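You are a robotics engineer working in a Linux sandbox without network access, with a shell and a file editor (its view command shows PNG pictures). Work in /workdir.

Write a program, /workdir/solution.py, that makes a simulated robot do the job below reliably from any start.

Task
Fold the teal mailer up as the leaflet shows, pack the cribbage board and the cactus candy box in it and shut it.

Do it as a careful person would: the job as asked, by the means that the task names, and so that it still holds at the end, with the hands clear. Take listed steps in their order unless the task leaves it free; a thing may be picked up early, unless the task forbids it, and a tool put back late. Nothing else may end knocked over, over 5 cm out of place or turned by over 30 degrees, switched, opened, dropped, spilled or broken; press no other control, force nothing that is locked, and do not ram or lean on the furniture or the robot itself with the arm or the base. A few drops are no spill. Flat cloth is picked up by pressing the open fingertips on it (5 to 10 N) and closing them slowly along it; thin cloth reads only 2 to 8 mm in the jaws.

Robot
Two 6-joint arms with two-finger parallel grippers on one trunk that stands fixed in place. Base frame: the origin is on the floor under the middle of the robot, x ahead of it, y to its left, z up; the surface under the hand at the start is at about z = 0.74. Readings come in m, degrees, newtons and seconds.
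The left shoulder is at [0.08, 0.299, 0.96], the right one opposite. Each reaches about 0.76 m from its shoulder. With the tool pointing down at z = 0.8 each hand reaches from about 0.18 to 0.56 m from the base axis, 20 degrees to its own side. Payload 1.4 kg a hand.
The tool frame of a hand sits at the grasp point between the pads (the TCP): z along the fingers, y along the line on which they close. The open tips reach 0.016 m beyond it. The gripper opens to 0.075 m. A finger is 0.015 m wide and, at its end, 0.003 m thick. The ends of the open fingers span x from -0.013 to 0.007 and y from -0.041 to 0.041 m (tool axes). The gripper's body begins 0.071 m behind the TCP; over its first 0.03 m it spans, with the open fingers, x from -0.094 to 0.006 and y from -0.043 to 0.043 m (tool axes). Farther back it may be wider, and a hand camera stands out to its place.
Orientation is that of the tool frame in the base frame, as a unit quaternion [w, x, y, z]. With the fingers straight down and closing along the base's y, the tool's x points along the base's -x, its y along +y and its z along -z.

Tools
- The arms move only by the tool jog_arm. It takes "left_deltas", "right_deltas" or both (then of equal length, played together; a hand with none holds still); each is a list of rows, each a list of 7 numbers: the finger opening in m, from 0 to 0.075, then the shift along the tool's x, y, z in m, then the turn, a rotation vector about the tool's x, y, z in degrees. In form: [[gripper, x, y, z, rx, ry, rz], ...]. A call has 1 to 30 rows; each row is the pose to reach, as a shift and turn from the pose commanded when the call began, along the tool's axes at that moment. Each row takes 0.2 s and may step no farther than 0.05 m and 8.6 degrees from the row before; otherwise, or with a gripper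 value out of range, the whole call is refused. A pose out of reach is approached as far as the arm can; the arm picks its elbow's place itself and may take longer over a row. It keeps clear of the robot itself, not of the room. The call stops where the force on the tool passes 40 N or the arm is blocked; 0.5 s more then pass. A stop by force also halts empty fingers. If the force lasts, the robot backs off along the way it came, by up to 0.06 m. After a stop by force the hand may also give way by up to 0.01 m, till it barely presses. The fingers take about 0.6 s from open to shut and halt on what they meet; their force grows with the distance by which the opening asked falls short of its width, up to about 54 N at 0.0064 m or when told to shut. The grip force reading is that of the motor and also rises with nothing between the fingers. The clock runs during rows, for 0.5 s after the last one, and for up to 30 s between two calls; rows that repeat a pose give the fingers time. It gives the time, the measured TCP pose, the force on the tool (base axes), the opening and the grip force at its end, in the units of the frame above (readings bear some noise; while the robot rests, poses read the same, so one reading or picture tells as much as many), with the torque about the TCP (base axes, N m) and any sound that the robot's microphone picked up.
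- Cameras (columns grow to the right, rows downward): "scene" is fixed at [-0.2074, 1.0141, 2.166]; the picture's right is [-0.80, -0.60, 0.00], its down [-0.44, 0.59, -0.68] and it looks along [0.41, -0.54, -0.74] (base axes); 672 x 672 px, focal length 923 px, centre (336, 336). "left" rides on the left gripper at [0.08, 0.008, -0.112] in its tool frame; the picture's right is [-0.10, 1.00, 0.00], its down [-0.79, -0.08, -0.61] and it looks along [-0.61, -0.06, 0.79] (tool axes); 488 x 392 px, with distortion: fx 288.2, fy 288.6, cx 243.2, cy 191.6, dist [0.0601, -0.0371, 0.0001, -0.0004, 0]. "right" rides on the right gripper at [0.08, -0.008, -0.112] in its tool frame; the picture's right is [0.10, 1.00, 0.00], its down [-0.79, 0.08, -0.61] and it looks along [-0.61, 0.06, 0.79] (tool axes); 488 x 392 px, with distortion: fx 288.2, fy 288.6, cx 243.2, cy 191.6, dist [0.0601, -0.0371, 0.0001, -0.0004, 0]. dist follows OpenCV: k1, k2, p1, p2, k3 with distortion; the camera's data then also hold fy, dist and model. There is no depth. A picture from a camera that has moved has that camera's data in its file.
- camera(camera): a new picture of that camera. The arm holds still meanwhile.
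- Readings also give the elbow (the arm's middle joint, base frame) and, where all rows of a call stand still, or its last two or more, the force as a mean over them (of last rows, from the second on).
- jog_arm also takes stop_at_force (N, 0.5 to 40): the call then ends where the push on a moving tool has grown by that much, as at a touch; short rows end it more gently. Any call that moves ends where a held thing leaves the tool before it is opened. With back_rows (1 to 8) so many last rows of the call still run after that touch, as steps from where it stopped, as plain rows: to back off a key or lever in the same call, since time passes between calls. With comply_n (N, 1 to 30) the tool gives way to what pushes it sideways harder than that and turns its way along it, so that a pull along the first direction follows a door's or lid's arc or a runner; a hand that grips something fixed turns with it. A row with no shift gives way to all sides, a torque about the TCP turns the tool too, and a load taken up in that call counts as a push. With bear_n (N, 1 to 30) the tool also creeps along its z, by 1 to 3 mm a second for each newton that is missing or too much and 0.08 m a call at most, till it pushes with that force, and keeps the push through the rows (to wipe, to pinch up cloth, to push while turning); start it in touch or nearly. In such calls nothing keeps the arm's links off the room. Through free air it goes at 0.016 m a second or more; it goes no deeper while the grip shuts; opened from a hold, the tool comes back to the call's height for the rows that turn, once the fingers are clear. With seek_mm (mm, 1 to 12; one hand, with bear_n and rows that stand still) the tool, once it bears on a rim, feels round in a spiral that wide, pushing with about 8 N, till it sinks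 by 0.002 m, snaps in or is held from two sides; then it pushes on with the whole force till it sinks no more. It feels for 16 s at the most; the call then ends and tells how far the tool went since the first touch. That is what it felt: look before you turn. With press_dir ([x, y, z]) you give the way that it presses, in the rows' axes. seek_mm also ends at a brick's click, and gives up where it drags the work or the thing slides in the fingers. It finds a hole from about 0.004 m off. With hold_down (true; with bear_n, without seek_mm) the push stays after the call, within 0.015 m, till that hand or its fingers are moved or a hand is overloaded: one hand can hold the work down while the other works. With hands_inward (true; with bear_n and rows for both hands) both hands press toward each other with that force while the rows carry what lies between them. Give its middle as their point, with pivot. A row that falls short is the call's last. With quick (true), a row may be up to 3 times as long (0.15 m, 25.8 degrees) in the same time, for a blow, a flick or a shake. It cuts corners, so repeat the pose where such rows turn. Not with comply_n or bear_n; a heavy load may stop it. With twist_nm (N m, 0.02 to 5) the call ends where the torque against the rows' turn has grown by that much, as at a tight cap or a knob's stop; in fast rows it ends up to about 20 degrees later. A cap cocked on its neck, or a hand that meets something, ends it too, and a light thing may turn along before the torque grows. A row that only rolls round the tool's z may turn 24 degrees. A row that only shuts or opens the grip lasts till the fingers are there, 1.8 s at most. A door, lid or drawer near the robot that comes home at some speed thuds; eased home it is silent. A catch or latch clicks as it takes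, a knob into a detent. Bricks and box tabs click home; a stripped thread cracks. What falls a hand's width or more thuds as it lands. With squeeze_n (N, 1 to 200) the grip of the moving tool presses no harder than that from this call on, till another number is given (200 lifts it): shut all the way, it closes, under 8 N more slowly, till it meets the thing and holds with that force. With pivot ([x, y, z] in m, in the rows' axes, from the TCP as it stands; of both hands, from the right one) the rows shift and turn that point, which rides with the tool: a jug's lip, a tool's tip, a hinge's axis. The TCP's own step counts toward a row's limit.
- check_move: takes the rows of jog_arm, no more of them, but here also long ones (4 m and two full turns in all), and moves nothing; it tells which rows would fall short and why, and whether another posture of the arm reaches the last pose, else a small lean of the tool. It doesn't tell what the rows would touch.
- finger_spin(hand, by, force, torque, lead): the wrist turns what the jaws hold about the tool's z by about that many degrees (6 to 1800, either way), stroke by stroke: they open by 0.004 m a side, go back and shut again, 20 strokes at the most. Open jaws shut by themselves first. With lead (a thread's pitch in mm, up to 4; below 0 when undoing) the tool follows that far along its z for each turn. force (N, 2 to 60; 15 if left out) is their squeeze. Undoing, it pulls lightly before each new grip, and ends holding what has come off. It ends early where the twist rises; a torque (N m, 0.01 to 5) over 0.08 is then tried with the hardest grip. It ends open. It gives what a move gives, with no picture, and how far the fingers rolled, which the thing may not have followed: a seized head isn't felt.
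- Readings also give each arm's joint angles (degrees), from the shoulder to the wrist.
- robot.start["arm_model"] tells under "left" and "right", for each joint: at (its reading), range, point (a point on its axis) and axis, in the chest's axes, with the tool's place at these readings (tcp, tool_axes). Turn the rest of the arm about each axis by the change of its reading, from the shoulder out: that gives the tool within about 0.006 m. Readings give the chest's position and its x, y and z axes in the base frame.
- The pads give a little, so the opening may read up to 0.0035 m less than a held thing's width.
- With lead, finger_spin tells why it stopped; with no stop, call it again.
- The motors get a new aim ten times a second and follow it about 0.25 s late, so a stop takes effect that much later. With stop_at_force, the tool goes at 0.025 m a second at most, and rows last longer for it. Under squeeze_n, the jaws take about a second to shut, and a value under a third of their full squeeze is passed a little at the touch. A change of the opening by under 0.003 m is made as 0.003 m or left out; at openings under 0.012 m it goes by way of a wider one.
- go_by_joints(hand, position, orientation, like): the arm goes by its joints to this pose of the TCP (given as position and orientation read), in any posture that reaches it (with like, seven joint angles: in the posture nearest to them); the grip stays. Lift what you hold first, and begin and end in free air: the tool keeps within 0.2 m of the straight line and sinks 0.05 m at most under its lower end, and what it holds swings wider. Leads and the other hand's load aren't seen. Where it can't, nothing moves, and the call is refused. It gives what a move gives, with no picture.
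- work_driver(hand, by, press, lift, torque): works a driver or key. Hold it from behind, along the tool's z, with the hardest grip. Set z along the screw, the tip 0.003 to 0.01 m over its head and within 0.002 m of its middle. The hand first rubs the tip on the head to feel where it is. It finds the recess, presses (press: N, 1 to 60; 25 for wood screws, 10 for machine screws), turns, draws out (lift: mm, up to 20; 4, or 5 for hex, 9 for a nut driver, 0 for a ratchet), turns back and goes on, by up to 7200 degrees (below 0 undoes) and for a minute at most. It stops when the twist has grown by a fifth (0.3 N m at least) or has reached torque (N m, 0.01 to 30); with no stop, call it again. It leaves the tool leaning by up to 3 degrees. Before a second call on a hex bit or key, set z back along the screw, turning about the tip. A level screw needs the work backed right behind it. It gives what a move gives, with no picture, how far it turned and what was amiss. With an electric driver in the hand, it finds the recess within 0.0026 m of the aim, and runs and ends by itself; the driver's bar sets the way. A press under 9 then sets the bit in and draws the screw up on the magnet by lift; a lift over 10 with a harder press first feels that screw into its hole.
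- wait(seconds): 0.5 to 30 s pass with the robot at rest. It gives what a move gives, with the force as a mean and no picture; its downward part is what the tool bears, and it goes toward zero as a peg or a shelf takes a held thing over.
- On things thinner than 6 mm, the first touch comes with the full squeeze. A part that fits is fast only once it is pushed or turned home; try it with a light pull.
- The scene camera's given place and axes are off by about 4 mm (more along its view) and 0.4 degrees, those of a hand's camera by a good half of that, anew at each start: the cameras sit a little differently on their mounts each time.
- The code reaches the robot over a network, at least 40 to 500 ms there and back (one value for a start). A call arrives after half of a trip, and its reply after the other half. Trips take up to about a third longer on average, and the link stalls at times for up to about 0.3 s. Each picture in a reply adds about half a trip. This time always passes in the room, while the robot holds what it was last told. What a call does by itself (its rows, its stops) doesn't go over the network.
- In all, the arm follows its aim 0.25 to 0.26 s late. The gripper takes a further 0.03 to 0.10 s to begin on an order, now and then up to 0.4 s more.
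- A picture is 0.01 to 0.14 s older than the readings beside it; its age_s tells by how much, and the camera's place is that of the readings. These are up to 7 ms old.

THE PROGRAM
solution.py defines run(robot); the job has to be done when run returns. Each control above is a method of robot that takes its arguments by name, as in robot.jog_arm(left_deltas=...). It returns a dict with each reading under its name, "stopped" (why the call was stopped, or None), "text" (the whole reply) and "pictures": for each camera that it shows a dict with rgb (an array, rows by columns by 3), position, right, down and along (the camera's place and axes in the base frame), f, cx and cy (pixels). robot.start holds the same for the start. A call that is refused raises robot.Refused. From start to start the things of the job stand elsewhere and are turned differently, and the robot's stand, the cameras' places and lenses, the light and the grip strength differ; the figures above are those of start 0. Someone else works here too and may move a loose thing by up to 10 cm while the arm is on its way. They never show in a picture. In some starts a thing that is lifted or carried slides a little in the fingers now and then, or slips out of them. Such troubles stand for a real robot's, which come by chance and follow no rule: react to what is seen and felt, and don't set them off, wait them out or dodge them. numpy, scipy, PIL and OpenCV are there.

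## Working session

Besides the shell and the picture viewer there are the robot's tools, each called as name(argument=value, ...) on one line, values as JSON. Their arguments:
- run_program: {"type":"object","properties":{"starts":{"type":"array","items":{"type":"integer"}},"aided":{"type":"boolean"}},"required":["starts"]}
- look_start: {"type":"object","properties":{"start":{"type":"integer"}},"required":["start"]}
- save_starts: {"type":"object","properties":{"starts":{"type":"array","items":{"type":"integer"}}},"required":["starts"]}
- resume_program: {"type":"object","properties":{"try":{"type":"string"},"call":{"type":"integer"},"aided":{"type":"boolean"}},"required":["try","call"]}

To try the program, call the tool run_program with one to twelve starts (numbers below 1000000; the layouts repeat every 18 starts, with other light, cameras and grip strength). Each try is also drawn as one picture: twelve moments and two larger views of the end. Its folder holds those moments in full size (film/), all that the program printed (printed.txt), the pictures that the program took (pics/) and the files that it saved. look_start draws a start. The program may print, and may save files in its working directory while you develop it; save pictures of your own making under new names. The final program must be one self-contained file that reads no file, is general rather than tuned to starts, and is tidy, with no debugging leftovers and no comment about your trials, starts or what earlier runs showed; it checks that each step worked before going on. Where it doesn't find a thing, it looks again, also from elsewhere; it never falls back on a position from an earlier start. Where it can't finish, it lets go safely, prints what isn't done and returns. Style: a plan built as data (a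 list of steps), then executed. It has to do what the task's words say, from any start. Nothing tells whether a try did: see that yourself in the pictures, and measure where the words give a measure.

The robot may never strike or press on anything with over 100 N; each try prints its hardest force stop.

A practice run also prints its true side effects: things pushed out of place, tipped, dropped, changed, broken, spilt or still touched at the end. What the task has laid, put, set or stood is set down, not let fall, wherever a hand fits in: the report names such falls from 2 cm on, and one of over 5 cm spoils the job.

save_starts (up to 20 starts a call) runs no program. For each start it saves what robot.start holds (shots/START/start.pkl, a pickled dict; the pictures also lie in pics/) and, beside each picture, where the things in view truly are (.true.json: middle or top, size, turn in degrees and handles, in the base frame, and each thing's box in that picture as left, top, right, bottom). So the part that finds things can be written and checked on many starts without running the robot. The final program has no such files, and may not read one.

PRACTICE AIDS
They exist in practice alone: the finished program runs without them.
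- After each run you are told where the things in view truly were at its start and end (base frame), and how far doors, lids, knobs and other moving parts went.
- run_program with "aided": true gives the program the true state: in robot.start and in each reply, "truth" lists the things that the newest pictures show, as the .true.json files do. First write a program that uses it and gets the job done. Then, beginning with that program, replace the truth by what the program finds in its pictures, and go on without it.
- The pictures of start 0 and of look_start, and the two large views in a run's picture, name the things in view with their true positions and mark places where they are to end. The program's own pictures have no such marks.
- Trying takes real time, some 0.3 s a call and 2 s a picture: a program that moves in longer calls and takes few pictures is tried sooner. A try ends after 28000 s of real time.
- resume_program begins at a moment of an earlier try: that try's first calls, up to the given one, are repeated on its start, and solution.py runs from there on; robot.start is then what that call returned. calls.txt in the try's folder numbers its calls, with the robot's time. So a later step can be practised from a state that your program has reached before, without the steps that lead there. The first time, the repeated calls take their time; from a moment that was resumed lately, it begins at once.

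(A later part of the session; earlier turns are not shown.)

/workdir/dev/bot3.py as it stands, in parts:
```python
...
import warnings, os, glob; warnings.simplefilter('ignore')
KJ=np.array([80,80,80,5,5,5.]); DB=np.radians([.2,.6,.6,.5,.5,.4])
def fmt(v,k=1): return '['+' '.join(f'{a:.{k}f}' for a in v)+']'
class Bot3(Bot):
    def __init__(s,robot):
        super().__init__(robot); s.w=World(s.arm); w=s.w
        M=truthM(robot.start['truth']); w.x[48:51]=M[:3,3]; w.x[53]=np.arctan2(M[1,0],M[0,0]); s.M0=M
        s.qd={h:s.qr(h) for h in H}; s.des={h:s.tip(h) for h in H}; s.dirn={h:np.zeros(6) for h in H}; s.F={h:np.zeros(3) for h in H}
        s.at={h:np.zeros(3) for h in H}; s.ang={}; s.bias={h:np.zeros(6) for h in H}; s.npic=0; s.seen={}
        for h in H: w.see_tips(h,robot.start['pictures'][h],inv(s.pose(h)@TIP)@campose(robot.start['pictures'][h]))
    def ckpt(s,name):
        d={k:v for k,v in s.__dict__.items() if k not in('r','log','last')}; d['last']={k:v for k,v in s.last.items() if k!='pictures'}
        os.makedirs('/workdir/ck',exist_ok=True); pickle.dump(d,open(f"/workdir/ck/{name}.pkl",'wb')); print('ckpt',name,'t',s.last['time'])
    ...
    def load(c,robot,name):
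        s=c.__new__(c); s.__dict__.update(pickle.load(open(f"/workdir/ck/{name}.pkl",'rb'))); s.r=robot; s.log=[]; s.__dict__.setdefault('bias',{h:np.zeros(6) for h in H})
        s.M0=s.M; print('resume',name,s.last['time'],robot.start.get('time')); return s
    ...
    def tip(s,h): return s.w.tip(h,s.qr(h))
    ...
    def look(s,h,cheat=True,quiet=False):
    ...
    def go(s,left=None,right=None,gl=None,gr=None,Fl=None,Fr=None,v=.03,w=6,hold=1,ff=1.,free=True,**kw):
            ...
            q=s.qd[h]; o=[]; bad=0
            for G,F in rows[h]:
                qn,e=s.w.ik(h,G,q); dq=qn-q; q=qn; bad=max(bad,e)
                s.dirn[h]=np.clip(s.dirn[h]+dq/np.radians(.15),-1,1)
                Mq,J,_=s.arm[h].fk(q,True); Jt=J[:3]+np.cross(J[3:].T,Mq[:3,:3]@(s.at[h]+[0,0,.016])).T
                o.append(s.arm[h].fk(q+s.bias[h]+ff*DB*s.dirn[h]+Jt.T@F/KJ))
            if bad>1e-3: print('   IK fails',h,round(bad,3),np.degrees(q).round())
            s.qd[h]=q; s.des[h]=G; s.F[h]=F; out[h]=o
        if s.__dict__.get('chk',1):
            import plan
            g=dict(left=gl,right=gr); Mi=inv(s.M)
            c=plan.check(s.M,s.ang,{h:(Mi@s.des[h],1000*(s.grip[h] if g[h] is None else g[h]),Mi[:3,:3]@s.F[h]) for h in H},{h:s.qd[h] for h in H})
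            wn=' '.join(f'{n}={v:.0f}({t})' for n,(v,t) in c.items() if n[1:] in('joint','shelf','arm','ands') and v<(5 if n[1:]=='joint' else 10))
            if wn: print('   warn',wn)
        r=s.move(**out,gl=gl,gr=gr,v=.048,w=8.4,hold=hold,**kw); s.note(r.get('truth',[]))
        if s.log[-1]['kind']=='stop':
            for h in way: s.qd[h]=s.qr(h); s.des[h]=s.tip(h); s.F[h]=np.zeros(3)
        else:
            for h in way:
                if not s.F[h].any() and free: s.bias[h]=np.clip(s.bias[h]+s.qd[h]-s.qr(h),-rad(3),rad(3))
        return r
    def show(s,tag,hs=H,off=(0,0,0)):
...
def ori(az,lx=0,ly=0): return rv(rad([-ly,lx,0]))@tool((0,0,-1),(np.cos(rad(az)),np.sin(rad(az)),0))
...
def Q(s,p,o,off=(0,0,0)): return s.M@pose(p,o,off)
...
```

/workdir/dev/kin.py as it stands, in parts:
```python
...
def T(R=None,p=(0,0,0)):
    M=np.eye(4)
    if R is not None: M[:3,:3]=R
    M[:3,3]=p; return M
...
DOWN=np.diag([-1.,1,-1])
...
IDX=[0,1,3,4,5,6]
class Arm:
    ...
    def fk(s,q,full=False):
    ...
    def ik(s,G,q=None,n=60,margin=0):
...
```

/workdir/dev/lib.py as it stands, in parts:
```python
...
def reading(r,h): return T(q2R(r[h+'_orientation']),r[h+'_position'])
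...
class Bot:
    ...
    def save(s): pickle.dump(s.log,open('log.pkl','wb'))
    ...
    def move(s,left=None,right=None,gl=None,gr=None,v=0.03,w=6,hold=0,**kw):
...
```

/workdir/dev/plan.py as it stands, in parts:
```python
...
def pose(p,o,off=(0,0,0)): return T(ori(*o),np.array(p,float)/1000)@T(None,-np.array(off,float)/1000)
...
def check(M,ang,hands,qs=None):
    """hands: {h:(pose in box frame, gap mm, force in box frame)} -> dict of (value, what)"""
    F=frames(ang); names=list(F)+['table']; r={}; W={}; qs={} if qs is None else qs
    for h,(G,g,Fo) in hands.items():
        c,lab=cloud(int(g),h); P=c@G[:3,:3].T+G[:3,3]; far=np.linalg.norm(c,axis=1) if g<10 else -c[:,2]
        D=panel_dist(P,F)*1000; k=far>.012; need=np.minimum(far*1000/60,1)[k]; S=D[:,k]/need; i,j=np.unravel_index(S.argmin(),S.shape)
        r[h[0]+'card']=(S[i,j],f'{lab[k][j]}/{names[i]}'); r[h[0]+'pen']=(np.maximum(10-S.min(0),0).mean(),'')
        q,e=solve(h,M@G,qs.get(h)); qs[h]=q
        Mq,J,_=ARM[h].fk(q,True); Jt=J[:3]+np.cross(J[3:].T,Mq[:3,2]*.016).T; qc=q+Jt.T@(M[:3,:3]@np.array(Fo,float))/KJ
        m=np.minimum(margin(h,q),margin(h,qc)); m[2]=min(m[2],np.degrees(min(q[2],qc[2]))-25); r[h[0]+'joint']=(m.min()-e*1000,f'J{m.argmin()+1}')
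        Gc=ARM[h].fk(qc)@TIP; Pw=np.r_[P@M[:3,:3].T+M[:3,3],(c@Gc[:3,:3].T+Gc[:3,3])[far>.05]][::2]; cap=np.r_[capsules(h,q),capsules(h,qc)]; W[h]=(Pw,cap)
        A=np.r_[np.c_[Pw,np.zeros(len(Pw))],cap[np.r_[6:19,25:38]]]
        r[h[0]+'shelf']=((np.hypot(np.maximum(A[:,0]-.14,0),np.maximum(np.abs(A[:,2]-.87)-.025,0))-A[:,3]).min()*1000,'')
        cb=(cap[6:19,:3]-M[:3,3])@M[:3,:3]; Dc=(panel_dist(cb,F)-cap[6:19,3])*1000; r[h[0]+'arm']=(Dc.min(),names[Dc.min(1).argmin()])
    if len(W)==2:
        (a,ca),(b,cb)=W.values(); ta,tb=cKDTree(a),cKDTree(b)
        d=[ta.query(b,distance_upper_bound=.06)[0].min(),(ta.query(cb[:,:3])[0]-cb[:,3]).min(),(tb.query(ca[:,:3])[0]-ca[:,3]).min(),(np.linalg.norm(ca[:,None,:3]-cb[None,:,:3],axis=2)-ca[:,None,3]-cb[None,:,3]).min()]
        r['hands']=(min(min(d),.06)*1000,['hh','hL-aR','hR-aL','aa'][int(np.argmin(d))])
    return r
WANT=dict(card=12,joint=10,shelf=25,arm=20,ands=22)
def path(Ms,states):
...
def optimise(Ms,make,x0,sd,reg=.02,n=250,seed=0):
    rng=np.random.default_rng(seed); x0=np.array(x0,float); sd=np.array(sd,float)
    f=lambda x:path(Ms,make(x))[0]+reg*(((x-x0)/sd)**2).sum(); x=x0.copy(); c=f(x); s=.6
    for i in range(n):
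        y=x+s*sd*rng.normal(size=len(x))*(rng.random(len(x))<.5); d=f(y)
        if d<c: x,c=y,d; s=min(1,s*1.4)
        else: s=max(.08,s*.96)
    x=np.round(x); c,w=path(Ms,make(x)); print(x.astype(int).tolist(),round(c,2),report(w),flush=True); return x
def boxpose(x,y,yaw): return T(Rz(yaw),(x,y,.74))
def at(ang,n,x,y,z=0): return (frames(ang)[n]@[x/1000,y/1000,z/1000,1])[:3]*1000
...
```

resume_program(try="018_start11", call=13, aided=true)

```text
start 11: the program ran to its end; ended at 43 s after 23 calls; force stops 1, the hardest at 40 N; side effects: prize box is still touched; picture: runs/020_start11/film.png
truly, at the start (base frame, m): teal mailer middle [0.408, 0.015, 0.741], turned -99.0 degrees; cribbage board middle [0.529, 0.264, 0.748], turned 51.0 degrees; teal mailer inside top [0.412, 0.014, 0.743], turned -99.0 degrees; cactus candy box middle [0.23, -0.163, 0.749], turned 91.0 degrees; teal mailer right front ear middle [0.31, -0.079, 0.741], turned to -0.0 degrees (shut 90.0, open 0.0); teal mailer right outer wall middle [0.389, -0.104, 0.741], turned to -0.0 degrees (shut 90.0, open 0.0); teal mailer right wall top middle [0.383, -0.138, 0.741], turned to -0.0 degrees (shut 90.0, open 0.0); teal mailer right inner wall middle [0.378, -0.172, 0.741], turned to -0.0 degrees (shut 90.0, open 0.0); teal mailer front wall middle [0.326, 0.028, 0.741], turned to 0.0 degrees (shut 90.0, open 0.0); teal mailer right back ear middle [0.471, -0.104, 0.741], turned to 0.0 degrees (shut 90.0, open 0.0); teal mailer back wall middle [0.49, 0.001, 0.741], turned to -0.0 degrees (shut 90.0, open 0.0); teal mailer left front ear middle [0.344, 0.134, 0.741], turned to -0.0 degrees (shut 90.0, open 0.0); teal mailer right lid wing middle [0.554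, -0.11, 0.741], turned to 0.0 degrees (shut 90.0, open 0.0); teal mailer left outer wall middle [0.427, 0.133, 0.741], turned to -0.0 degrees (shut 90.0, open 0.0); teal mailer lid middle [0.57, -0.011, 0.741], turned to -0.0 degrees (shut 90.0, open 0.0); teal mailer left back ear middle [0.505, 0.108, 0.741], turned to 0.0 degrees (shut 90.0, open 0.0)
truly, at the end (base frame, m): teal mailer middle [0.383, 0.06, 0.741], turned -71.0 degrees; cribbage board middle [0.511, 0.287, 0.748], turned 23.0 degrees; teal mailer inside top [0.387, 0.061, 0.743], turned -71.0 degrees; cactus candy box middle [0.23, -0.163, 0.749], turned 91.0 degrees; teal mailer right outer wall middle [0.423, -0.054, 0.742], turned to 0.1 degrees (shut 90.0, open 0.0); teal mailer front wall middle [0.305, 0.033, 0.742], turned to 0.0 degrees (shut 90.0, open 0.0); teal mailer back wall middle [0.462, 0.087, 0.742], turned to 0.0 degrees (shut 90.0, open 0.0); teal mailer right front ear middle [0.341, -0.068, 0.742], turned to 0.2 degrees (shut 90.0, open 0.0); teal mailer right back ear middle [0.496, -0.015, 0.742], turned to 0.3 degrees (shut 90.0, open 0.0); teal mailer right wall top middle [0.434, -0.087, 0.742], turned to 0.3 degrees (shut 90.0, open 0.0); teal mailer left front ear middle [0.271, 0.135, 0.742], turned to 0.1 degrees (shut 90.0, open 0.0); teal mailer left outer wall middle [0.344, 0.173, 0.742], turned to 0.5 degrees (shut 90.0, open 0.0); teal mailer right inner wall middle [0.445, -0.119, 0.742], turned to -0.0 degrees (shut 90.0, open 0.0); teal mailer left wall top middle [0.333, 0.206, 0.742], turned to 0.1 degrees (shut 90.0, open 0.0); teal mailer left back ear middle [0.425, 0.188, 0.742], turned to 0.7 degrees (shut 90.0, open 0.0); teal mailer lid middle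 [0.539, 0.113, 0.742], turned to -0.0 degrees (shut 90.0, open 0.0)
truly, parts that move: teal mailer right front ear turns from 90 (shut) to 0 (open) degrees: -0 at the start, -0 to 0.2 on the way, 0.2 at the end; teal mailer right outer wall turns from 90 (shut) to 0 (open) degrees: -0 at the start, -0 to 0.2 on the way, 0.1 at the end; teal mailer right wall top turns from 90 (shut) to 0 (open) degrees: -0 at the start, -0 to 0.5 on the way, 0.3 at the end; teal mailer right inner wall turns from 90 (shut) to 0 (open) degrees: -0 at the start, -0 to -0 on the way, -0 at the end; teal mailer front wall turns from 90 (shut) to 0 (open) degrees: 0 at the start, 0 to 0.1 on the way, 0 at the end; teal mailer right back ear turns from 90 (shut) to 0 (open) degrees: 0 at the start, 0 to 0.3 on the way, 0.3 at the end; teal mailer back wall turns from 90 (shut) to 0 (open) degrees: -0 at the start, -0 to 0.1 on the way, 0 at the end; teal mailer left front ear turns from 90 (shut) to 0 (open) degrees: -0 at the start, -0 to 0.1 on the way, 0.1 at the end
r[46.0 5.2 3.9] e[4.0 2.2 -0.1] F[-0.8 0.4 0.3] |M[3 12 1] -5 t0 
   warn ljoint=-7(J6)
a10 |l[-18.1 -59.2 30.8] e[20.9 60.9 18.3] F[-0.3 0.6 -0.9] |r[46.0 5.6 3.8] e[4.0 2.6 -0.2] F[-0.8 -0.5 0.9] |M[3 12 1] -5 t0 
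   warn ljoint=-10(J6)
   ! {'left hand out of reach, approached as far as the arm can': 'row 1 (row 1: joint 6 at its end (1 is at the shoulder); short by 0.008 m and 1.0 degrees)'}
a18 |l[-14.5 -54.7 38.8] e[0.0 0.0 0.0] F[0.1 -1.2 -1.4] |r[46.0 5.6 3.8] e[4.0 2.6 -0.2] F[-0.8 -0.6 1.7] |M[3 12 1] -5 t0 
   warn ljoint=-12(J6)
   ! {'left hand out of reach, approached as far as the arm can': 'row 2 (row 2: joint 6 at its end (1 is at the shoulder); short by 0.004 m and 1.0 degrees)'}
a28 |l[-10.2 -50.4 47.4] e[0.0 0.0 0.0] F[-0.6 -0.2 -0.9] |r[46.1 5.5 3.8] e[4.1 2.5 -0.2] F[-0.4 -0.5 1.5] |M[3 12 1] -5 t0 
   warn ljoint=-12(J6)
   ! {'left hand out of reach, approached as far as the arm can': 'row 4 (row 4: joint 6 at its end (1 is at the shoulder); short by 0.003 m and 1.0 degrees)'}
a40 |l[-9.1 -45.3 61.4] e[0.0 0.0 0.0] F[1.0 -0.0 -0.5] |r[46.1 5.5 3.8] e[4.1 2.5 -0.2] F[-0.2 0.5 2.0] |M[3 12 1] -5 t0 
   warn ljoint=-10(J6)
   ! {'left hand out of reach, approached as far as the arm can': 'row 4 (row 4: joint 6 at its end (1 is at the shoulder); short by 0.003 m and 1.0 degrees)'}
a55 |l[-12.3 -40.1 72.1] e[0.0 0.0 0.0] F[-0.5 0.1 -1.7] |r[46.2 5.6 3.8] e[4.2 2.6 -0.2] F[0.5 1.9 1.9] |M[3 12 1] -5 t0 
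   warn ljoint=-6(J6)
a70 |l[-22.8 -32.6 82.1] e[16.2 47.0 23.8] F[-1.0 -0.4 -0.0] |r[46.2 5.7 3.8] e[4.2 2.7 -0.2] F[0.7 -0.8 1.6] |M[3 12 1] -5 t0 
   warn ljoint=-2(J6)
a85 |l[-29.6 -17.2 81.1] e[9.4 46.3 21.1] F[-1.1 -0.0 0.4] |r[46.2 5.7 3.8] e[4.2 2.7 -0.2] F[-1.6 -0.3 1.3] |M[3 12 1] -5 t0 
   warn ljoint=-1(J6)
a100 |l[-29.4 1.8 82.7] e[9.6 48.9 24.1] F[-0.4 -0.4 0.5] |r[46.2 5.7 3.8] e[4.2 2.7 -0.2] F[-1.3 -0.1 2.1] |M[3 12 1] -5 t0 
   warn ljoint=0(J6)
a110 |l[-28.8 12.0 81.5] e[10.2 48.4 25.7] F[-0.6 -0.8 -0.2] |r[46.2 5.7 3.8] e[4.2 2.7 -0.2] F[-0.1 1.0 1.5] |M[3 12 1] -5 t0 
   IK fails left 0.012 [ 46.   9. 145.  10. 102. 118.]
   warn ljoint=-26(J6)
   ! {'left hand out of reach, approached as far as the arm can': 'row 2 (row 2: joint 6 at its end (1 is at the shoulder); short by 0.033 m and 4.0 degrees)'}
back |l[-33.0 -16.4 75.1] e[0.0 0.0 0.0] F[0.7 0.5 -0.2] |r[46.3 5.7 3.8] e[4.3 2.7 -0.2] F[-1.1 -0.2 0.5] |M[3 12 1] -5 t0 
  look11 l 41/333 chi11 [0.0 0.0 0.0] BAD
  look12 r 8/221 chi0 [0.0 0.0 0.0] BAD
ckpt c t 42.9
```

```bash
cd /workdir; head -22 runs/020_start11/printed.txt | cut -c1-250
```

```text
resume a 15.6 16.0
   warn ljoint=-5(J6)
  look7 l 114/306 chi1 [2.4 2.1 -1.4] 
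  look8 r 155/273 chi2 [1.1 0.8 0.4] 
   warn ljoint=-5(J6)
  look9 l 82/248 chi0 [0.2 0.1 -0.1] 
  look10 r 115/234 chi3 [0.1 0.2 -0.0] 
near |l[-40.3 -129.4 7.7] e[-1.4 -2.6 0.8] F[0.4 0.0 1.7] |r[42.3 1.9 6.9] e[0.3 -1.4 -2.1] F[0.3 -1.7 0.8] 
   warn ljoint=-4(J6)
down |l[-44.7 -127.8 2.0] e[-5.7 -1.8 0.5] F[-2.9 0.1 9.9] |r[48.2 6.0 -1.1] e[6.2 3.0 -5.1] F[-2.6 -3.9 25.9] 
   warn ljoint=-1(J6)
touch |l[-43.0 -126.4 2.4] e[-4.0 -5.3 0.9] F[-4.1 -6.7 10.9] |r[48.2 6.0 -1.2] e[6.2 3.0 -5.2] F[-1.8 -4.9 24.6] 
   warn ljoint=-3(J6)
push |l[-40.0 -114.3 2.6] e[-1.0 6.8 1.1] F[-5.2 -8.3 9.0] |r[48.4 6.2 -1.2] e[6.4 3.2 -5.2] F[-1.7 -3.1 24.3] 
   warn ljoint=-5(J6)
   ! {'stopped in row 2 (right hand)': 'the force on the tool passed its limit at 40 N (the readings are from after the stop); the commanded pose is now the measured one'}
a4 |l[-37.7 -110.1 5.8] e[0.0 0.0 0.0] F[0.5 -0.3 0.1] |r[46.0 5.2 3.9] e[4.0 2.2 -0.1] F[-0.8 0.4 0.3] |M[3 12 1] -5 t0 
   warn ljoint=-7(J6)
a10 |l[-18.1 -59.2 30.8] e[20.9 60.9 18.3] F[-0.3 0.6 -0.9] |r[46.0 5.6 3.8] e[4.0 2.6 -0.2] F[-0.8 -0.5 0.9] |M[3 12 1] -5 t0 
   warn ljoint=-10(J6)
   ! {'left hand out of reach, approached as far as the arm can': 'row 1 (row 1: joint 6 at its end (1 is at the shoulder); short by 0.008 m and 1.0 degrees)'}
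a18 |l[-14.5 -54.7 38.8] e[0.0 0.0 0.0] F[0.1 -1.2 -1.4] |r[46.0 5.6 3.8] e[4.0 2.6 -0.2] F[-0.8 -0.6 1.7] |M[3 12 1] -5 t0 
```

```bash
cd /workdir; ls runs/020_start11/film; sed -n 14,27p runs/020_start11/calls.txt; python3 - <<'EOF'
import cv2,glob,numpy as np
f=sorted(glob.glob('/workdir/runs/020_start11/film/*.png'))
im=[cv2.imread(x)[60:400,160:500] for x in f[3:7]]
cv2.imwrite('/workdir/pics/m.png',cv2.resize(np.hstack(im),None,fx=1.1,fy=1.1))
EOF
```

```text
00_0s.png
01_6s.png
02_6s.png
03_13s.png
04_20s.png
05_26s.png
06_26s.png
07_31s.png
08_38s.png
09_43s.png
10_43s.png
11_43s.png
14 19.9 s jog_arm
15 21.4 s jog_arm
16 21.6 s camera
17 21.9 s camera
18 23.1 s jog_arm
19 23.2 s camera
20 23.5 s camera
21 26.2 s jog_arm
22 27.4 s jog_arm
23 28.7 s jog_arm
24 29.7 s jog_arm
25 31.2 s jog_arm
26 32.1 s jog_arm
27 33.2 s jog_arm
```

View /workdir/pics/m.png

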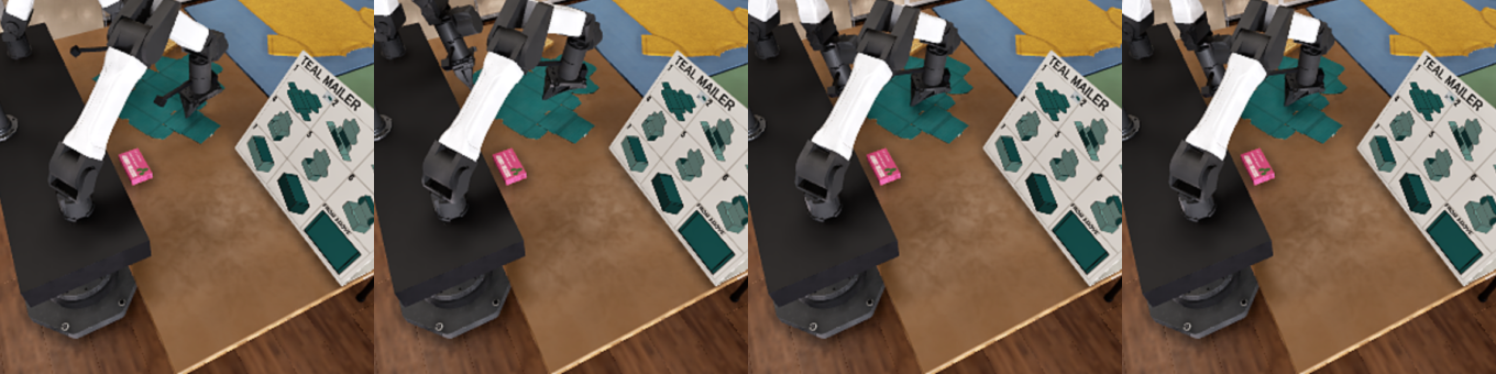

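```bash
cd /workdir; python3 - <<'EOF'
s=open('dev/plan.py').read()
s=s.replace("        Gc=ARM[h].fk(qc)@TIP;","        r[h[0]+'flex']=(25-np.degrees(np.abs(qc-q)[3:]).max(),'')\n        Gc=ARM[h].fk(qc)@TIP;")
s=s.replace("WANT=dict(card=12,","WANT=dict(flex=10,card=12,")
open('dev/plan.py','w').write(s)
EOF
cat > /tmp/e.py <<'EOF'
import sys,time; sys.path.insert(0,'/workdir/dev')
from plan import *
def F1(x):
    out=[]
    for k,a in enumerate((0,25,60,90,110)):
        ang=dict(fw=a); t=a/110
        p=at(ang,'fw',-22,-114.6,1.5)+[0,-7,-6*t]
        o=np.array(x[0:3])*(1-t)+np.array(x[3:6])*t; N=7 if a<50 else 5
        out.append((ang,dict(left=(pose(p,o),0,(0,N,0)),right=(pose((x[9],x[10],3),x[6:9]),0,(0,-N,-20)))))
    return out
for M in(boxpose(.37,.057,-66),):
  for x0 in([300,-15,-3,300,-20,-15,235,8,12,0,0],[160,-20,-3,140,-20,-15,200,8,12,0,0],[180,-20,-3,180,-20,-15,260,8,8,0,0]):
    x=optimise([M],F1,x0,[25,15,4,25,15,20,30,8,8,12,6],n=200)
EOF
python3 /tmp/e.py
```

```text
[308, -14, -1, 289, -12, -28, 268, 20, 10, -5, 0] 0.5 lcard=10(f+0/fw@4) ljoint=8(J6@0) lflex=11(@1) lshelf=15(@1) rcard=16(f-0/base@0) rjoint=8(J3@0) rflex=9(@2) hands=18(aa@4)
[179, -40, -3, 103, -10, -32, 176, 9, 15, -16, -2] 0.5 lcard=19(f+0/fw@0) lflex=11(@0) lshelf=23(@2) rcard=13(f-2/fw@4) rjoint=7(J4@0) rflex=9(@2) hands=16(hh@4)
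[180, -36, -5, 181, -34, -32, 282, 14, 9, -5, -5] 0.24 lcard=23(f+0/fw@0) lflex=11(@0) lshelf=25(@1) rcard=21(f-0/base@0) rjoint=8(J3@0) rflex=15(@2) hands=22(hL-aR@4)
```

```bash
cd /workdir; cat >> dev/bot3.py <<'EOF'
def corner(o,d,gap=0,soft=.15):
    """finger-end corner that leads along d (box frame), in tool mm"""
    v=ori(*o).T@np.array(d,float); v/=np.linalg.norm(v)
    return np.array([7*np.clip(v[0]/soft,-1,1),(gap/2+3)*np.clip(v[1]/soft,-1,1),0])
EOF
cat > solution.py <<'EOF'
import sys; sys.path.insert(0,'/workdir/dev')
from bot3 import *
def run(robot):
    b=Bot3.load(robot,'a'); Q=b.Q; A=np.array
    oR=(282,14,9); oL=A((180,-34,-3)); oL2=A((181,-34,-30)); x=-25
    c=A((7,-3,0)); cR=corner(oR,(0,0,-1)); b.at['left']=c/1000; print(ori(*oL)@c,cR)
    b.go(left=Q((-100,-110,50),oL),right=Q((70,3,50),oR))
    b.go(left=Q((x,-119,20),oL,c),right=Q((0,-5,20),oR,cR)); b.look('left'); b.look('right')
    b.go(left=Q((x,-119,6),oL,c),right=Q((0,-5,8),oR,cR)); b.look('left'); b.look('right'); b.show('near',off=c)
    b.go(left=Q((x,-119,0),oL,c),right=Q((0,-5,2),oR,cR),v=.005,free=False); b.show('down',off=c)
    b.go(Fr=(0,0,-20)); b.show('hold',off=c)
    p=A((x,-114.6,.3))
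    b.go(left=Q(p,oL,c),Fl=(0,2,0),Fr=(0,-2,-20),v=.005); b.show('touch',off=c)
    for N in(4.5,7): b.go(Fl=(0,N,0),Fr=(0,-N,-20)); b.show('push',off=c)
    for a,N in((3,7),(6,7),(10,7),(18,7),(28,7),(40,6.5),(55,5.5),(70,5),(85,4.8),(100,4.8),(110,4.8)):
        e=min(1,a/19); ang=dict(fw=a); t=a/110
        p=at(ang,'fw',x,-114.6,.3)-[0,0,np.clip(a-50,0,40)/8]
        Ft=4.8*e; th=rad(a); f=np.clip((Ft-N*np.sin(th))/max(np.cos(th),.3),-1,5) if a<80 else -.5
        b.go(left=Q(p,oL*(1-t)+oL2*t,c),Fl=(0,N,f),Fr=(0,-N,-20),v=.01); b.show(f'a{a}',off=c)
        if b.ang['fw']<a/4-1: return
    b.go(left=Q(p+[0,-45,0],oL2,c),Fl=(0,0,0),Fr=(0,0,-10),v=.02); b.show('back'); b.look('left'); b.look('right')
    b.ckpt('c'); b.save()
EOF
```

```text
(no output)
```

resume_program(try="018_start11", call=13, aided=true)

```text
start 11: the program ran to its end; ended at 42 s after 14 calls; force stops 4, the hardest at 50 N; side effects: prize box is still touched; picture: runs/021_start11/film.png
truly, at the start (base frame, m): teal mailer middle [0.408, 0.015, 0.741], turned -99.0 degrees; cribbage board middle [0.529, 0.264, 0.748], turned 51.0 degrees; teal mailer inside top [0.412, 0.014, 0.743], turned -99.0 degrees; cactus candy box middle [0.23, -0.163, 0.749], turned 91.0 degrees; teal mailer right front ear middle [0.31, -0.079, 0.741], turned to -0.0 degrees (shut 90.0, open 0.0); teal mailer right outer wall middle [0.389, -0.104, 0.741], turned to -0.0 degrees (shut 90.0, open 0.0); teal mailer right wall top middle [0.383, -0.138, 0.741], turned to -0.0 degrees (shut 90.0, open 0.0); teal mailer right inner wall middle [0.378, -0.172, 0.741], turned to -0.0 degrees (shut 90.0, open 0.0); teal mailer front wall middle [0.326, 0.028, 0.741], turned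 to 0.0 degrees (shut 90.0, open 0.0); teal mailer right back ear middle [0.471, -0.104, 0.741], turned to 0.0 degrees (shut 90.0, open 0.0); teal mailer back wall middle [0.49, 0.001, 0.741], turned to -0.0 degrees (shut 90.0, open 0.0); teal mailer left front ear middle [0.344, 0.134, 0.741], turned to -0.0 degrees (shut 90.0, open 0.0); teal mailer right lid wing middle [0.554, -0.11, 0.741], turned to 0.0 degrees (shut 90.0, open 0.0); teal mailer left outer wall middle [0.427, 0.133, 0.741], turned to -0.0 degrees (shut 90.0, open 0.0); teal mailer lid middle [0.57, -0.011, 0.741], turned to -0.0 degrees (shut 90.0, open 0.0); teal mailer left back ear middle [0.505, 0.108, 0.741], turned to 0.0 degrees (shut 90.0, open 0.0)
truly, at the end (base frame, m): teal mailer middle [0.37, 0.057, 0.741], turned -66.0 degrees; cribbage board middle [0.511, 0.287, 0.748], turned 23.0 degrees; teal mailer inside top [0.373, 0.059, 0.743], turned -66.0 degrees; cactus candy box middle [0.23, -0.163, 0.749], turned 91.0 degrees; teal mailer front wall middle [0.294, 0.024, 0.742], turned to 0.1 degrees (shut 90.0, open 0.0); teal mailer back wall middle [0.446, 0.092, 0.741], turned to 0.0 degrees (shut 90.0, open 0.0); teal mailer right outer wall middle [0.419, -0.052, 0.742], turned to 0.1 degrees (shut 90.0, open 0.0); teal mailer left front ear middle [0.251, 0.122, 0.742], turned to 0.1 degrees (shut 90.0, open 0.0); teal mailer right front ear middle [0.34, -0.074, 0.742], turned to 0.1 degrees (shut 90.0, open 0.0); teal mailer right back ear middle [0.488, -0.007, 0.742], turned to 0.1 degrees (shut 90.0, open 0.0); teal mailer left outer wall middle [0.321, 0.167, 0.742], turned to 0.1 degrees (shut 90.0, open 0.0); teal mailer right wall top middle [0.433, -0.084,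 0.742], turned to 0.5 degrees (shut 90.0, open 0.0); teal mailer left back ear middle [0.4, 0.189, 0.742], turned to 0.1 degrees (shut 90.0, open 0.0); teal mailer left wall top middle [0.306, 0.199, 0.742], turned to 0.5 degrees (shut 90.0, open 0.0); teal mailer lid middle [0.52, 0.125, 0.742], turned to -0.0 degrees (shut 90.0, open 0.0); teal mailer right inner wall middle [0.447, -0.115, 0.742], turned to -0.0 degrees (shut 90.0, open 0.0)
truly, parts that move: teal mailer right front ear turns from 90 (shut) to 0 (open) degrees: -0 at the start, -0 to 0.1 on the way, 0.1 at the end; teal mailer right outer wall turns from 90 (shut) to 0 (open) degrees: -0 at the start, -0 to 0.1 on the way, 0.1 at the end; teal mailer right wall top turns from 90 (shut) to 0 (open) degrees: -0 at the start, -0 to 0.5 on the way, 0.5 at the end; teal mailer right inner wall turns from 90 (shut) to 0 (open) degrees: -0 at the start, -0 to -0 on the way, -0 at the end; teal mailer front wall turns from 90 (shut) to 0 (open) degrees: 0 at the start, 0 to 0.1 on the way, 0.1 at the end; teal mailer right back ear turns from 90 (shut) to 0 (open) degrees: 0 at the start, 0 to 0.1 on the way, 0.1 at the end; teal mailer back wall turns from 90 (shut) to 0 (open) degrees: -0 at the start, -0 to -0 on the way, 0 at the end; teal mailer left front ear turns from 90 (shut) to 0 (open) degrees: -0 at the start, -0 to 0.1 on the way, 0.1 at the end
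resume a 15.6 16.0
[-5.7583 -2.8904 -4.0605] [-4.7322 -3.      0.    ]
   warn lshelf=9()
   ! {'stopped in row 3 (left hand)': "the force on the tool passed its limit at 43 N (the readings are from after the stop) (hand on the robot's body); the commanded pose is now the measured one"}
  look7 l 195/329 chi4 [-0.2 -0.5 -0.8] 
  look8 r 270/388 chi2 [-1.3 -0.3 0.3] 
   ! {'stopped in row 4 (left hand)': "the force on the tool passed its limit at 50 N (the readings are from after the stop) (hand on the robot's body); the commanded pose is now the measured one"}
  look9 l 147/317 chi4 [0.0 -0.1 -0.9] 
  look10 r 233/320 chi3 [-0.0 -0.2 -0.8] 
near |l[-145.0 -120.8 15.8] e[0.0 0.0 0.0] F[1.2 -0.1 0.2] |r[23.9 -12.0 20.8] e[0.0 0.0 0.0] F[-0.8 3.5 -0.4] 
   ! {'stopped in row 18 (left hand)': "the force on the tool passed its limit at 46 N (the readings are from after the stop) (hand on the robot's body); the commanded pose is now the measured one"}
down |l[-149.5 -120.5 10.3] e[0.0 0.0 0.0] F[-0.4 1.2 0.4] |r[12.7 -14.2 13.6] e[0.0 0.0 0.0] F[-0.2 -0.5 -0.3] 
   warn lshelf=1()
hold |l[-138.6 -120.5 9.9] e[10.9 -0.1 -0.5] F[-0.4 1.4 1.8] |r[18.6 -3.5 -1.6] e[5.9 10.6 -15.2] F[-0.6 -5.2 21.5] 
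   ! {'stopped in row 19 (left hand)': "the force on the tool passed its limit at 41 N (the readings are from after the stop) (hand on the robot's body); the commanded pose is now the measured one"}
touch |l[-150.3 -119.3 6.9] e[0.0 0.0 0.0] F[0.0 0.0 -0.3] |r[16.4 -8.8 2.8] e[0.0 0.0 0.0] F[-0.3 0.9 1.3] 
   warn lshelf=0()
push |l[-126.2 -86.4 12.2] e[24.1 32.9 5.3] F[-0.1 -0.3 -0.8] |r[17.8 -10.1 -1.6] e[1.4 -1.4 -4.4] F[-2.0 0.9 22.4] 
   warn lshelf=0()
push |l[-122.8 -67.8 17.0] e[27.5 51.6 10.1] F[-0.3 -0.1 0.2] |r[17.9 -14.3 -1.7] e[1.4 -5.5 -4.6] F[-2.6 4.5 20.2] 
a3 |l[-4.9 -54.5 30.2] e[20.1 60.0 26.6] F[0.8 -0.2 0.7] |r[18.2 -14.7 -1.8] e[1.8 -5.9 -4.6] F[-2.0 5.2 21.5] 
a6 |l[-6.0 -52.2 33.6] e[19.0 62.1 26.7] F[0.1 0.5 -1.0] |r[18.2 -14.7 -1.8] e[1.8 -5.9 -4.6] F[-2.6 5.4 20.4]
```

```bash
cd /workdir; cat >> dev/plan.py <<'EOF'
def multi(Ms,make,x0s,sd,n=200,reg=.02):
    import os,sys
    for k in(0,1):
        if os.fork()==0:
            for x0 in x0s[k::2]: optimise(Ms,make,x0,sd,reg,n)
            sys.stdout.flush(); os._exit(0)
    os.wait(); os.wait()
def corner(o,d,gap=0,soft=.15):
    v=ori(*o).T@np.array(d,float); v/=np.linalg.norm(v)
    return np.array([7*np.clip(v[0]/soft,-1,1),(gap/2+3)*np.clip(v[1]/soft,-1,1),0])
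def cpose(p,o,d,gap=0): return pose(p,o,corner(o,d,gap))
def report(w): return ' '.join(f'{n}={v:.0f}({t}@{k})' for n,(v,t,k) in w.items() if v<1.4*WANT[n[1:]])
EOF
cat > /tmp/e.py <<'EOF'
import sys,time; sys.path.insert(0,'/workdir/dev')
from plan import *
def F1(x):
    out=[]
    for k,a in enumerate((0,25,60,90,110)):
        ang=dict(fw=a); t=a/110
        p=at(ang,'fw',24,-114.6,.3)+[0,0,-6*t]
        o=np.array(x[0:3])*(1-t)+np.array(x[3:6])*t; N=7 if a<50 else 5
        out.append((ang,dict(right=(cpose(p,o,(0,1,-1)),0,(0,N,0)),left=(cpose((x[9],x[10],3),x[6:9],(0,0,-1)),0,(0,-N,-20)))))
    return out
multi([boxpose(.37,.057,-66)],F1,[[a,15,-3,a,15,-20,b,-10,12,10,0] for a in(0,230,300) for b in(180,260)],[25,15,4,25,15,20,30,8,8,12,6],n=170)
EOF
OMP_NUM_THREADS=1 python3 /tmp/e.py
```

```text
[30, 2, -2, 21, 21, -29, 235, -14, 22, 4, 0] 0.04 rflex=9(@0) rshelf=23(@1) lflex=11(@2) hands=24(hh@0)
[17, -6, -2, 2, 21, -33, 208, -10, 19, -3, 6] 0.01 rflex=9(@1) rshelf=28(@1) hands=23(hh@0)
[185, 18, -5, 193, 11, -57, 253, -7, 16, 1, 6] 0.15 rcard=11(f+0/fw@3) rjoint=11(J6@1) rflex=7(@0) rshelf=26(@4) hands=28(hh@0)
[253, 36, -9, 271, 23, -54, 261, -14, 14, 9, 8] 0.12 rcard=10(f-0/fw@1) rflex=8(@0) rshelf=22(@2) lflex=12(@2)
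[344, 21, -9, 334, 25, -47, 229, -10, 20, 15, 4] 0.15 rflex=7(@0) hands=22(hh@0)
[365, 16, -8, 297, 15, -51, 226, -22, 13, 18, 4] 0.09 rflex=8(@0) lflex=14(@0) hands=25(hh@0)
```

```bash
cd /workdir; python3 - <<'EOF'
s=open('dev/bot3.py').read()
a=s.index("        if s.__dict__.get('chk',1):"); b=s.index("        r=s.move(**out,gl=gl")
s=s[:a]+"""        if s.__dict__.get('chk',1):
            import plan
            g=dict(left=gl,right=gr); Mi=inv(s.M); worst={}; N=len(rows[h])
            for j in range(N-1,-1,-3):
                st={h:rows[h][j] if h in rows else (s.des[h],s.F[h]) for h in H}
                c=plan.check(s.M,s.ang,{h:(Mi@st[h][0],1000*(s.grip[h] if g[h] is None else g[h]),Mi[:3,:3]@st[h][1]) for h in H},{h:s.qd[h] for h in H})
                for n,v in c.items(): worst[n]=min(worst.get(n,v),v)
            wn=' '.join(f'{n}={v:.0f}({t})' for n,(v,t) in worst.items() if n[1:] in('joint','shelf','arm','ands') and v<(5 if n[1:]=='joint' else 12))
            if wn: print('   warn',wn)
            if min(worst['lshelf'][0],worst['rshelf'][0])<8 or worst['hands'][0]<0: raise Abort
"""+s[b:]
s=s.replace("class Bot3(Bot):","class Abort(Exception): pass\nclass Bot3(Bot):")
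s=s.replace("""        if s.log[-1]['kind']=='stop':
""","""        if s.log[-1]['kind']=='stop':
            if not kw: s.show('STOP'); raise Abort
""")
s+='''
def guarded(f):
    def run(robot):
        try: f(robot)
        except Abort: print('ABORT')
    return run
'''
open('dev/bot3.py','w').write(s)
EOF
cat > solution.py <<'EOF'
import sys; sys.path.insert(0,'/workdir/dev')
from bot3 import *
@guarded
def run(robot):
    b=Bot3.load(robot,'a'); Q=b.Q; A=np.array
    oH=(225,-13,20); o1=A((15,5,-2)); o2=A((15,20,-29)); x=24
    c=corner(o1,(0,1,-1)); cH=corner(oH,(0,0,-1)); b.at['right']=c/1000
    b.go(right=Q((120,-110,50),(340,10,0)),left=Q((-70,3,50),oH))
    b.go(right=Q((x,-119,20),o1,c),left=Q((2,3,20),oH,cH)); b.look('left'); b.look('right')
    b.go(right=Q((x,-119,6),o1,c),left=Q((2,3,8),oH,cH)); b.look('left'); b.look('right'); b.show('near',off=c)
    b.go(right=Q((x,-119,0),o1,c),left=Q((2,3,2),oH,cH),v=.005,free=False); b.show('down',off=c)
    b.go(Fl=(0,0,-20)); b.show('hold',off=c)
    p=A((x,-114.6,.3))
    b.go(right=Q(p,o1,c),Fr=(0,2,0),Fl=(0,-2,-20),v=.005); b.show('touch',off=c)
    for N in(4.5,7): b.go(Fr=(0,N,0),Fl=(0,-N,-20)); b.show('push',off=c)
    for a,N in((3,7),(6,7),(10,7),(18,7),(28,7),(40,6.5),(55,5.5),(70,5),(85,4.8),(100,4.8),(110,4.8)):
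        e=min(1,a/19); ang=dict(fw=a); t=a/110
        p=at(ang,'fw',x,-114.6,.3)-[0,0,np.clip(a-50,0,40)/8]
        Ft=4.8*e; th=rad(a); f=np.clip((Ft-N*np.sin(th))/max(np.cos(th),.3),-1,5) if a<80 else -.5
        b.go(right=Q(p,o1*(1-t)+o2*t,c),Fr=(0,N,f),Fl=(0,-N,-20),v=.01); b.show(f'a{a}',off=c)
        if b.ang['fw']<a/4-1: return
    b.go(right=Q(p+[0,-45,0],o2,c),Fr=(0,0,0),Fl=(0,0,-10),v=.02); b.show('back'); b.look('left'); b.look('right')
    b.ckpt('c'); b.save()
EOF
```

```text
(no output)
```

resume_program(try="018_start11", call=13, aided=true)

```text
start 11: the program ran to its end; ended at 34 s after 14 calls; force stops 0; side effects: prize box is still touched; prize box front is still touched; picture: runs/022_start11/film.png
truly, at the start (base frame, m): teal mailer middle [0.408, 0.015, 0.741], turned -99.0 degrees; cribbage board middle [0.529, 0.264, 0.748], turned 51.0 degrees; teal mailer inside top [0.412, 0.014, 0.743], turned -99.0 degrees; cactus candy box middle [0.23, -0.163, 0.749], turned 91.0 degrees; teal mailer right front ear middle [0.31, -0.079, 0.741], turned to -0.0 degrees (shut 90.0, open 0.0); teal mailer right outer wall middle [0.389, -0.104, 0.741], turned to -0.0 degrees (shut 90.0, open 0.0); teal mailer right wall top middle [0.383, -0.138, 0.741], turned to -0.0 degrees (shut 90.0, open 0.0); teal mailer right inner wall middle [0.378, -0.172, 0.741], turned to -0.0 degrees (shut 90.0, open 0.0); teal mailer front wall middle [0.326, 0.028, 0.741], turned to 0.0 degrees (shut 90.0, open 0.0); teal mailer right back ear middle [0.471, -0.104, 0.741], turned to 0.0 degrees (shut 90.0, open 0.0); teal mailer back wall middle [0.49, 0.001, 0.741], turned to -0.0 degrees (shut 90.0, open 0.0); teal mailer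 left front ear middle [0.344, 0.134, 0.741], turned to -0.0 degrees (shut 90.0, open 0.0); teal mailer right lid wing middle [0.554, -0.11, 0.741], turned to 0.0 degrees (shut 90.0, open 0.0); teal mailer left outer wall middle [0.427, 0.133, 0.741], turned to -0.0 degrees (shut 90.0, open 0.0); teal mailer lid middle [0.57, -0.011, 0.741], turned to -0.0 degrees (shut 90.0, open 0.0); teal mailer left back ear middle [0.505, 0.108, 0.741], turned to 0.0 degrees (shut 90.0, open 0.0)
truly, at the end (base frame, m): teal mailer middle [0.371, 0.057, 0.741], turned -66.0 degrees; cribbage board middle [0.511, 0.287, 0.748], turned 23.0 degrees; teal mailer inside top [0.375, 0.059, 0.743], turned -66.0 degrees; cactus candy box middle [0.23, -0.163, 0.749], turned 91.0 degrees; teal mailer front wall middle [0.296, 0.023, 0.742], turned to 0.0 degrees (shut 90.0, open 0.0); teal mailer back wall middle [0.447, 0.092, 0.742], turned to -0.0 degrees (shut 90.0, open 0.0); teal mailer right front ear middle [0.341, -0.074, 0.742], turned to 0.1 degrees (shut 90.0, open 0.0); teal mailer left outer wall middle [0.321, 0.167, 0.742], turned to 0.0 degrees (shut 90.0, open 0.0); teal mailer right outer wall middle [0.42, -0.052, 0.742], turned to 0.0 degrees (shut 90.0, open 0.0); teal mailer left back ear middle [0.401, 0.189, 0.742], turned to 0.1 degrees (shut 90.0, open 0.0); teal mailer left front ear middle [0.252, 0.122, 0.742], turned to 0.1 degrees (shut 90.0, open 0.0); teal mailer right back ear middle [0.49, -0.007, 0.742], turned to 0.1 degrees (shut 90.0, open 0.0); teal mailer left wall top middle [0.307, 0.199, 0.742], turned to 0.5 degrees (shut 90.0, open 0.0); teal mailer right wall top middle [0.435, -0.084, 0.742], turned to 0.5 degrees (shut 90.0, open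 0.0); teal mailer lid middle [0.521, 0.125, 0.742], turned to 0.0 degrees (shut 90.0, open 0.0); teal mailer left inner wall middle [0.293, 0.229, 0.742], turned to 0.1 degrees (shut 90.0, open 0.0)
truly, parts that move: teal mailer right front ear turns from 90 (shut) to 0 (open) degrees: -0 at the start, -0 to 0.1 on the way, 0.1 at the end; teal mailer right outer wall turns from 90 (shut) to 0 (open) degrees: -0 at the start, -0 to -0 on the way, 0 at the end; teal mailer right wall top turns from 90 (shut) to 0 (open) degrees: -0 at the start, -0 to 0.5 on the way, 0.5 at the end; teal mailer right inner wall turns from 90 (shut) to 0 (open) degrees: -0 at the start, -0 to -0 on the way, -0 at the end; teal mailer front wall turns from 90 (shut) to 0 (open) degrees: 0 at the start, 0 to 0.1 on the way, 0 at the end; teal mailer right back ear turns from 90 (shut) to 0 (open) degrees: 0 at the start, 0 to 0.1 on the way, 0.1 at the end; teal mailer back wall turns from 90 (shut) to 0 (open) degrees: -0 at the start, -0 to -0 on the way, -0 at the end; teal mailer left front ear turns from 90 (shut) to 0 (open) degrees: -0 at the start, -0 to 0.1 on the way, 0.1 at the end
resume a 15.6 16.0
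  look7 l 136/257 chi4 [-1.9 2.4 -1.3] 
  look8 r 123/147 chi2 [6.3 -3.2 -1.4] 
  look9 l 128/240 chi1 [-0.3 0.0 -0.2] 
  look10 r 116/145 chi1 [-0.1 0.2 -0.3] 
near |l[0.2 -8.9 13.0] e[2.3 -0.5 1.9] F[-1.0 -1.4 1.2] |r[23.5 -116.3 6.7] e[-0.4 2.5 1.0] F[0.7 -0.2 0.5] 
down |l[-1.0 -9.4 7.2] e[0.9 -1.1 1.9] F[-1.1 0.3 0.9] |r[24.7 -118.6 -0.4] e[0.7 0.4 -0.4] F[-0.6 0.1 3.4] 
hold |l[-2.1 -4.5 3.3] e[-0.2 3.9 -2.0] F[-4.1 -4.1 28.7] |r[24.8 -118.8 -0.5] e[0.8 0.2 -0.5] F[-0.7 0.7 1.2] 
touch |l[-2.2 -6.1 3.7] e[-0.3 2.3 -1.6] F[-3.9 -4.0 25.3] |r[25.3 -109.6 -0.3] e[1.3 5.0 -0.6] F[0.8 -4.1 -0.0] 
push |l[-2.3 -7.9 3.9] e[-0.4 0.5 -1.4] F[-2.9 0.9 24.9] |r[25.4 -108.4 0.0] e[1.4 6.2 -0.3] F[0.3 -7.9 2.8] 
push |l[-2.9 -8.9 4.2] e[-1.0 -0.5 -1.1] F[-2.1 3.1 23.7] |r[25.3 -107.1 0.5] e[1.3 7.5 0.2] F[0.8 -13.5 3.8] 
a3 |l[-2.9 -8.8 4.2] e[-1.0 -0.4 -1.1] F[-2.9 3.7 24.0] |r[25.1 -106.6 1.1] e[1.1 8.0 -2.5] F[-1.3 -10.8 2.6] 
   ! {'stopped in row 2 (right hand)': 'the arm was blocked (hand on something outside); the commanded pose is now the measured one'}
STOP |l[-0.3 -4.8 5.5] e[-1.4 -3.2 2.0] F[0.5 0.4 0.3] |r[19.4 -117.1 0.2] e[1.3 2.0 -7.1] F[-0.8 0.5 -0.4] 
ABORT
```

```bash
cd /workdir; cat > /tmp/g.py <<'EOF'
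import sys,glob; sys.path.insert(0,'/workdir/dev')
from lib import *
st=pickle.load(open('/workdir/shots/0/start.pkl','rb')); A={h:Arm(st,h) for h in H}
for f in sorted(glob.glob('runs/*/log.pkl')):
    L=[l for l in pickle.load(open(f,'rb')) if l['kind']=='move']
    for h in H:
        X=[];Y=[]
        for l in L:
            r=l['r']; q0=np.radians(np.array(r[h+'_joint angles'])[IDX]); q=A[h].ik(reading(r,h),q0)[0]; qc=A[h].ik(l['cmd'][h],q)[0]
            _,J,_=A[h].fk(q,True); X.append(qc-q); Y.append(-J.T@np.r_[r[h+'_wrist_force'],r[h+'_torque']])
        X=np.array(X);Y=np.array(Y)
        if len(X)<5 or np.abs(Y).max()<1: continue
        o=''
        for j in range(6):
            if np.ptp(X[:,j])<np.radians(2.5 if j>2 else 1.5): o+='      -        '; continue
            k,c=np.polyfit(X[:,j],Y[:,j],1); o+=f'{k:6.1f}({np.degrees(np.ptp(X[:,j])):4.1f},{np.std(Y[:,j]-k*X[:,j]):.2f})'
        print(f[5:8],h[0],o)
EOF
python3 /tmp/g.py
```

```text
006 l       -          18.3( 4.9,0.48)  11.1( 4.2,0.39)  -2.6( 3.5,0.26)      -              -        
006 r       -          26.6( 5.7,0.65)  31.0( 4.0,0.41)  -4.9( 6.0,0.34)      -              -        
010 l   33.1( 1.6,0.34)  24.7( 4.2,0.49)  27.0( 2.8,0.42)  13.4( 8.9,0.27)      -              -        
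010 r   58.0( 1.8,0.24)  89.0( 3.7,0.36)  63.4( 2.8,0.31)   7.9( 5.0,0.11)   9.7( 3.6,0.12)  11.4( 4.3,0.05)
011 l       -          60.0( 4.9,1.32)  24.7( 9.8,0.49)   9.2(14.6,0.38)  10.1(15.6,0.16)   8.4( 4.4,0.05)
011 r       -          49.7( 1.8,0.16)      -              -              -              -        
012 l    8.3( 3.0,0.38)  32.8(10.4,1.50)  15.9( 6.1,0.56)   9.8(22.0,0.38)   7.9( 9.2,0.15)   6.1( 5.9,0.09)
015 l       -          97.4( 2.6,0.66)  50.8( 3.1,0.65)  11.8( 7.2,0.32)   7.8( 2.6,0.12)      -        
016 l       -          15.3( 2.4,0.94)  34.5( 3.3,0.35)   8.0( 6.1,0.29)      -              -        
016 r       -          26.1( 3.0,0.73)  31.2( 3.2,0.40)  15.1( 3.3,0.30)      -              -        
018 l       -          43.0( 2.9,0.85)  28.7( 3.0,0.38)   7.4( 5.5,0.31)      -              -        
018 r       -          47.6( 3.0,0.60)  24.7( 1.9,0.37)  12.5( 4.1,0.27)      -              -        
019 r       -              -              -              -              -              -        
020 l   48.5( 2.6,0.28)  35.2( 2.6,0.61)  39.5( 2.2,0.45)   9.6( 7.2,0.24)   9.4(10.9,0.16)   1.8( 3.6,0.08)
020 r       -          27.2( 8.8,4.15)  40.1( 3.8,1.47)   2.8( 9.0,0.66)   3.5(13.2,0.73)      -        
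```

```bash
cd /workdir; sed -i 's/80,80,80,5,5,5/80,80,80,10,10,10/' dev/bot3.py dev/plan.py
cat > solution.py <<'EOF'
import sys; sys.path.insert(0,'/workdir/dev')
from bot3 import *
@guarded
def run(robot):
    b=Bot3.load(robot,'a'); Q=b.Q; A=np.array
    b.go(left=T(DOWN,(.3,.3,.9))@TIP)
    for k,(p,o) in enumerate((((150,-150),(340,5,0)),((200,130),(280,0,-12)))):
        c=corner(o,(0,0,-1)); b.at['right']=c/1000
        b.go(right=Q((*p,50),o,c)); b.go(right=Q((*p,8),o,c)); b.look('right',quiet=True); b.go(right=Q((*p,5),o,c)); b.show('near',['right'],c)
        b.go(right=Q((*p,-1),o,c),v=.005,free=False); b.log[-1]['tag']=(k,c,b.F['right'].copy())
        for F in((0,0,4),(0,0,10),(0,0,20),(0,0,30),(0,0,20),(3,0,20),(7,0,20),(2,0,20),(-2,0,20),(-7,0,20),(0,0,20),(0,3,20),(0,7,20),(0,2,20),(0,-2,20),(0,-7,20),(0,0,20),(0,0,10),(0,0,4)):
            b.go(Fr=A(F)*[1,1,-1]); b.log[-1]['tag']=(k,c,b.F['right'].copy()); b.log[-1]['tip']=b.tip('right')
            if k==0: b.show(str(F),['right'],c)
        b.go(right=Q((*p,50),o,c),Fr=(0,0,0)); b.save()
EOF
```

```text
(no output)
```

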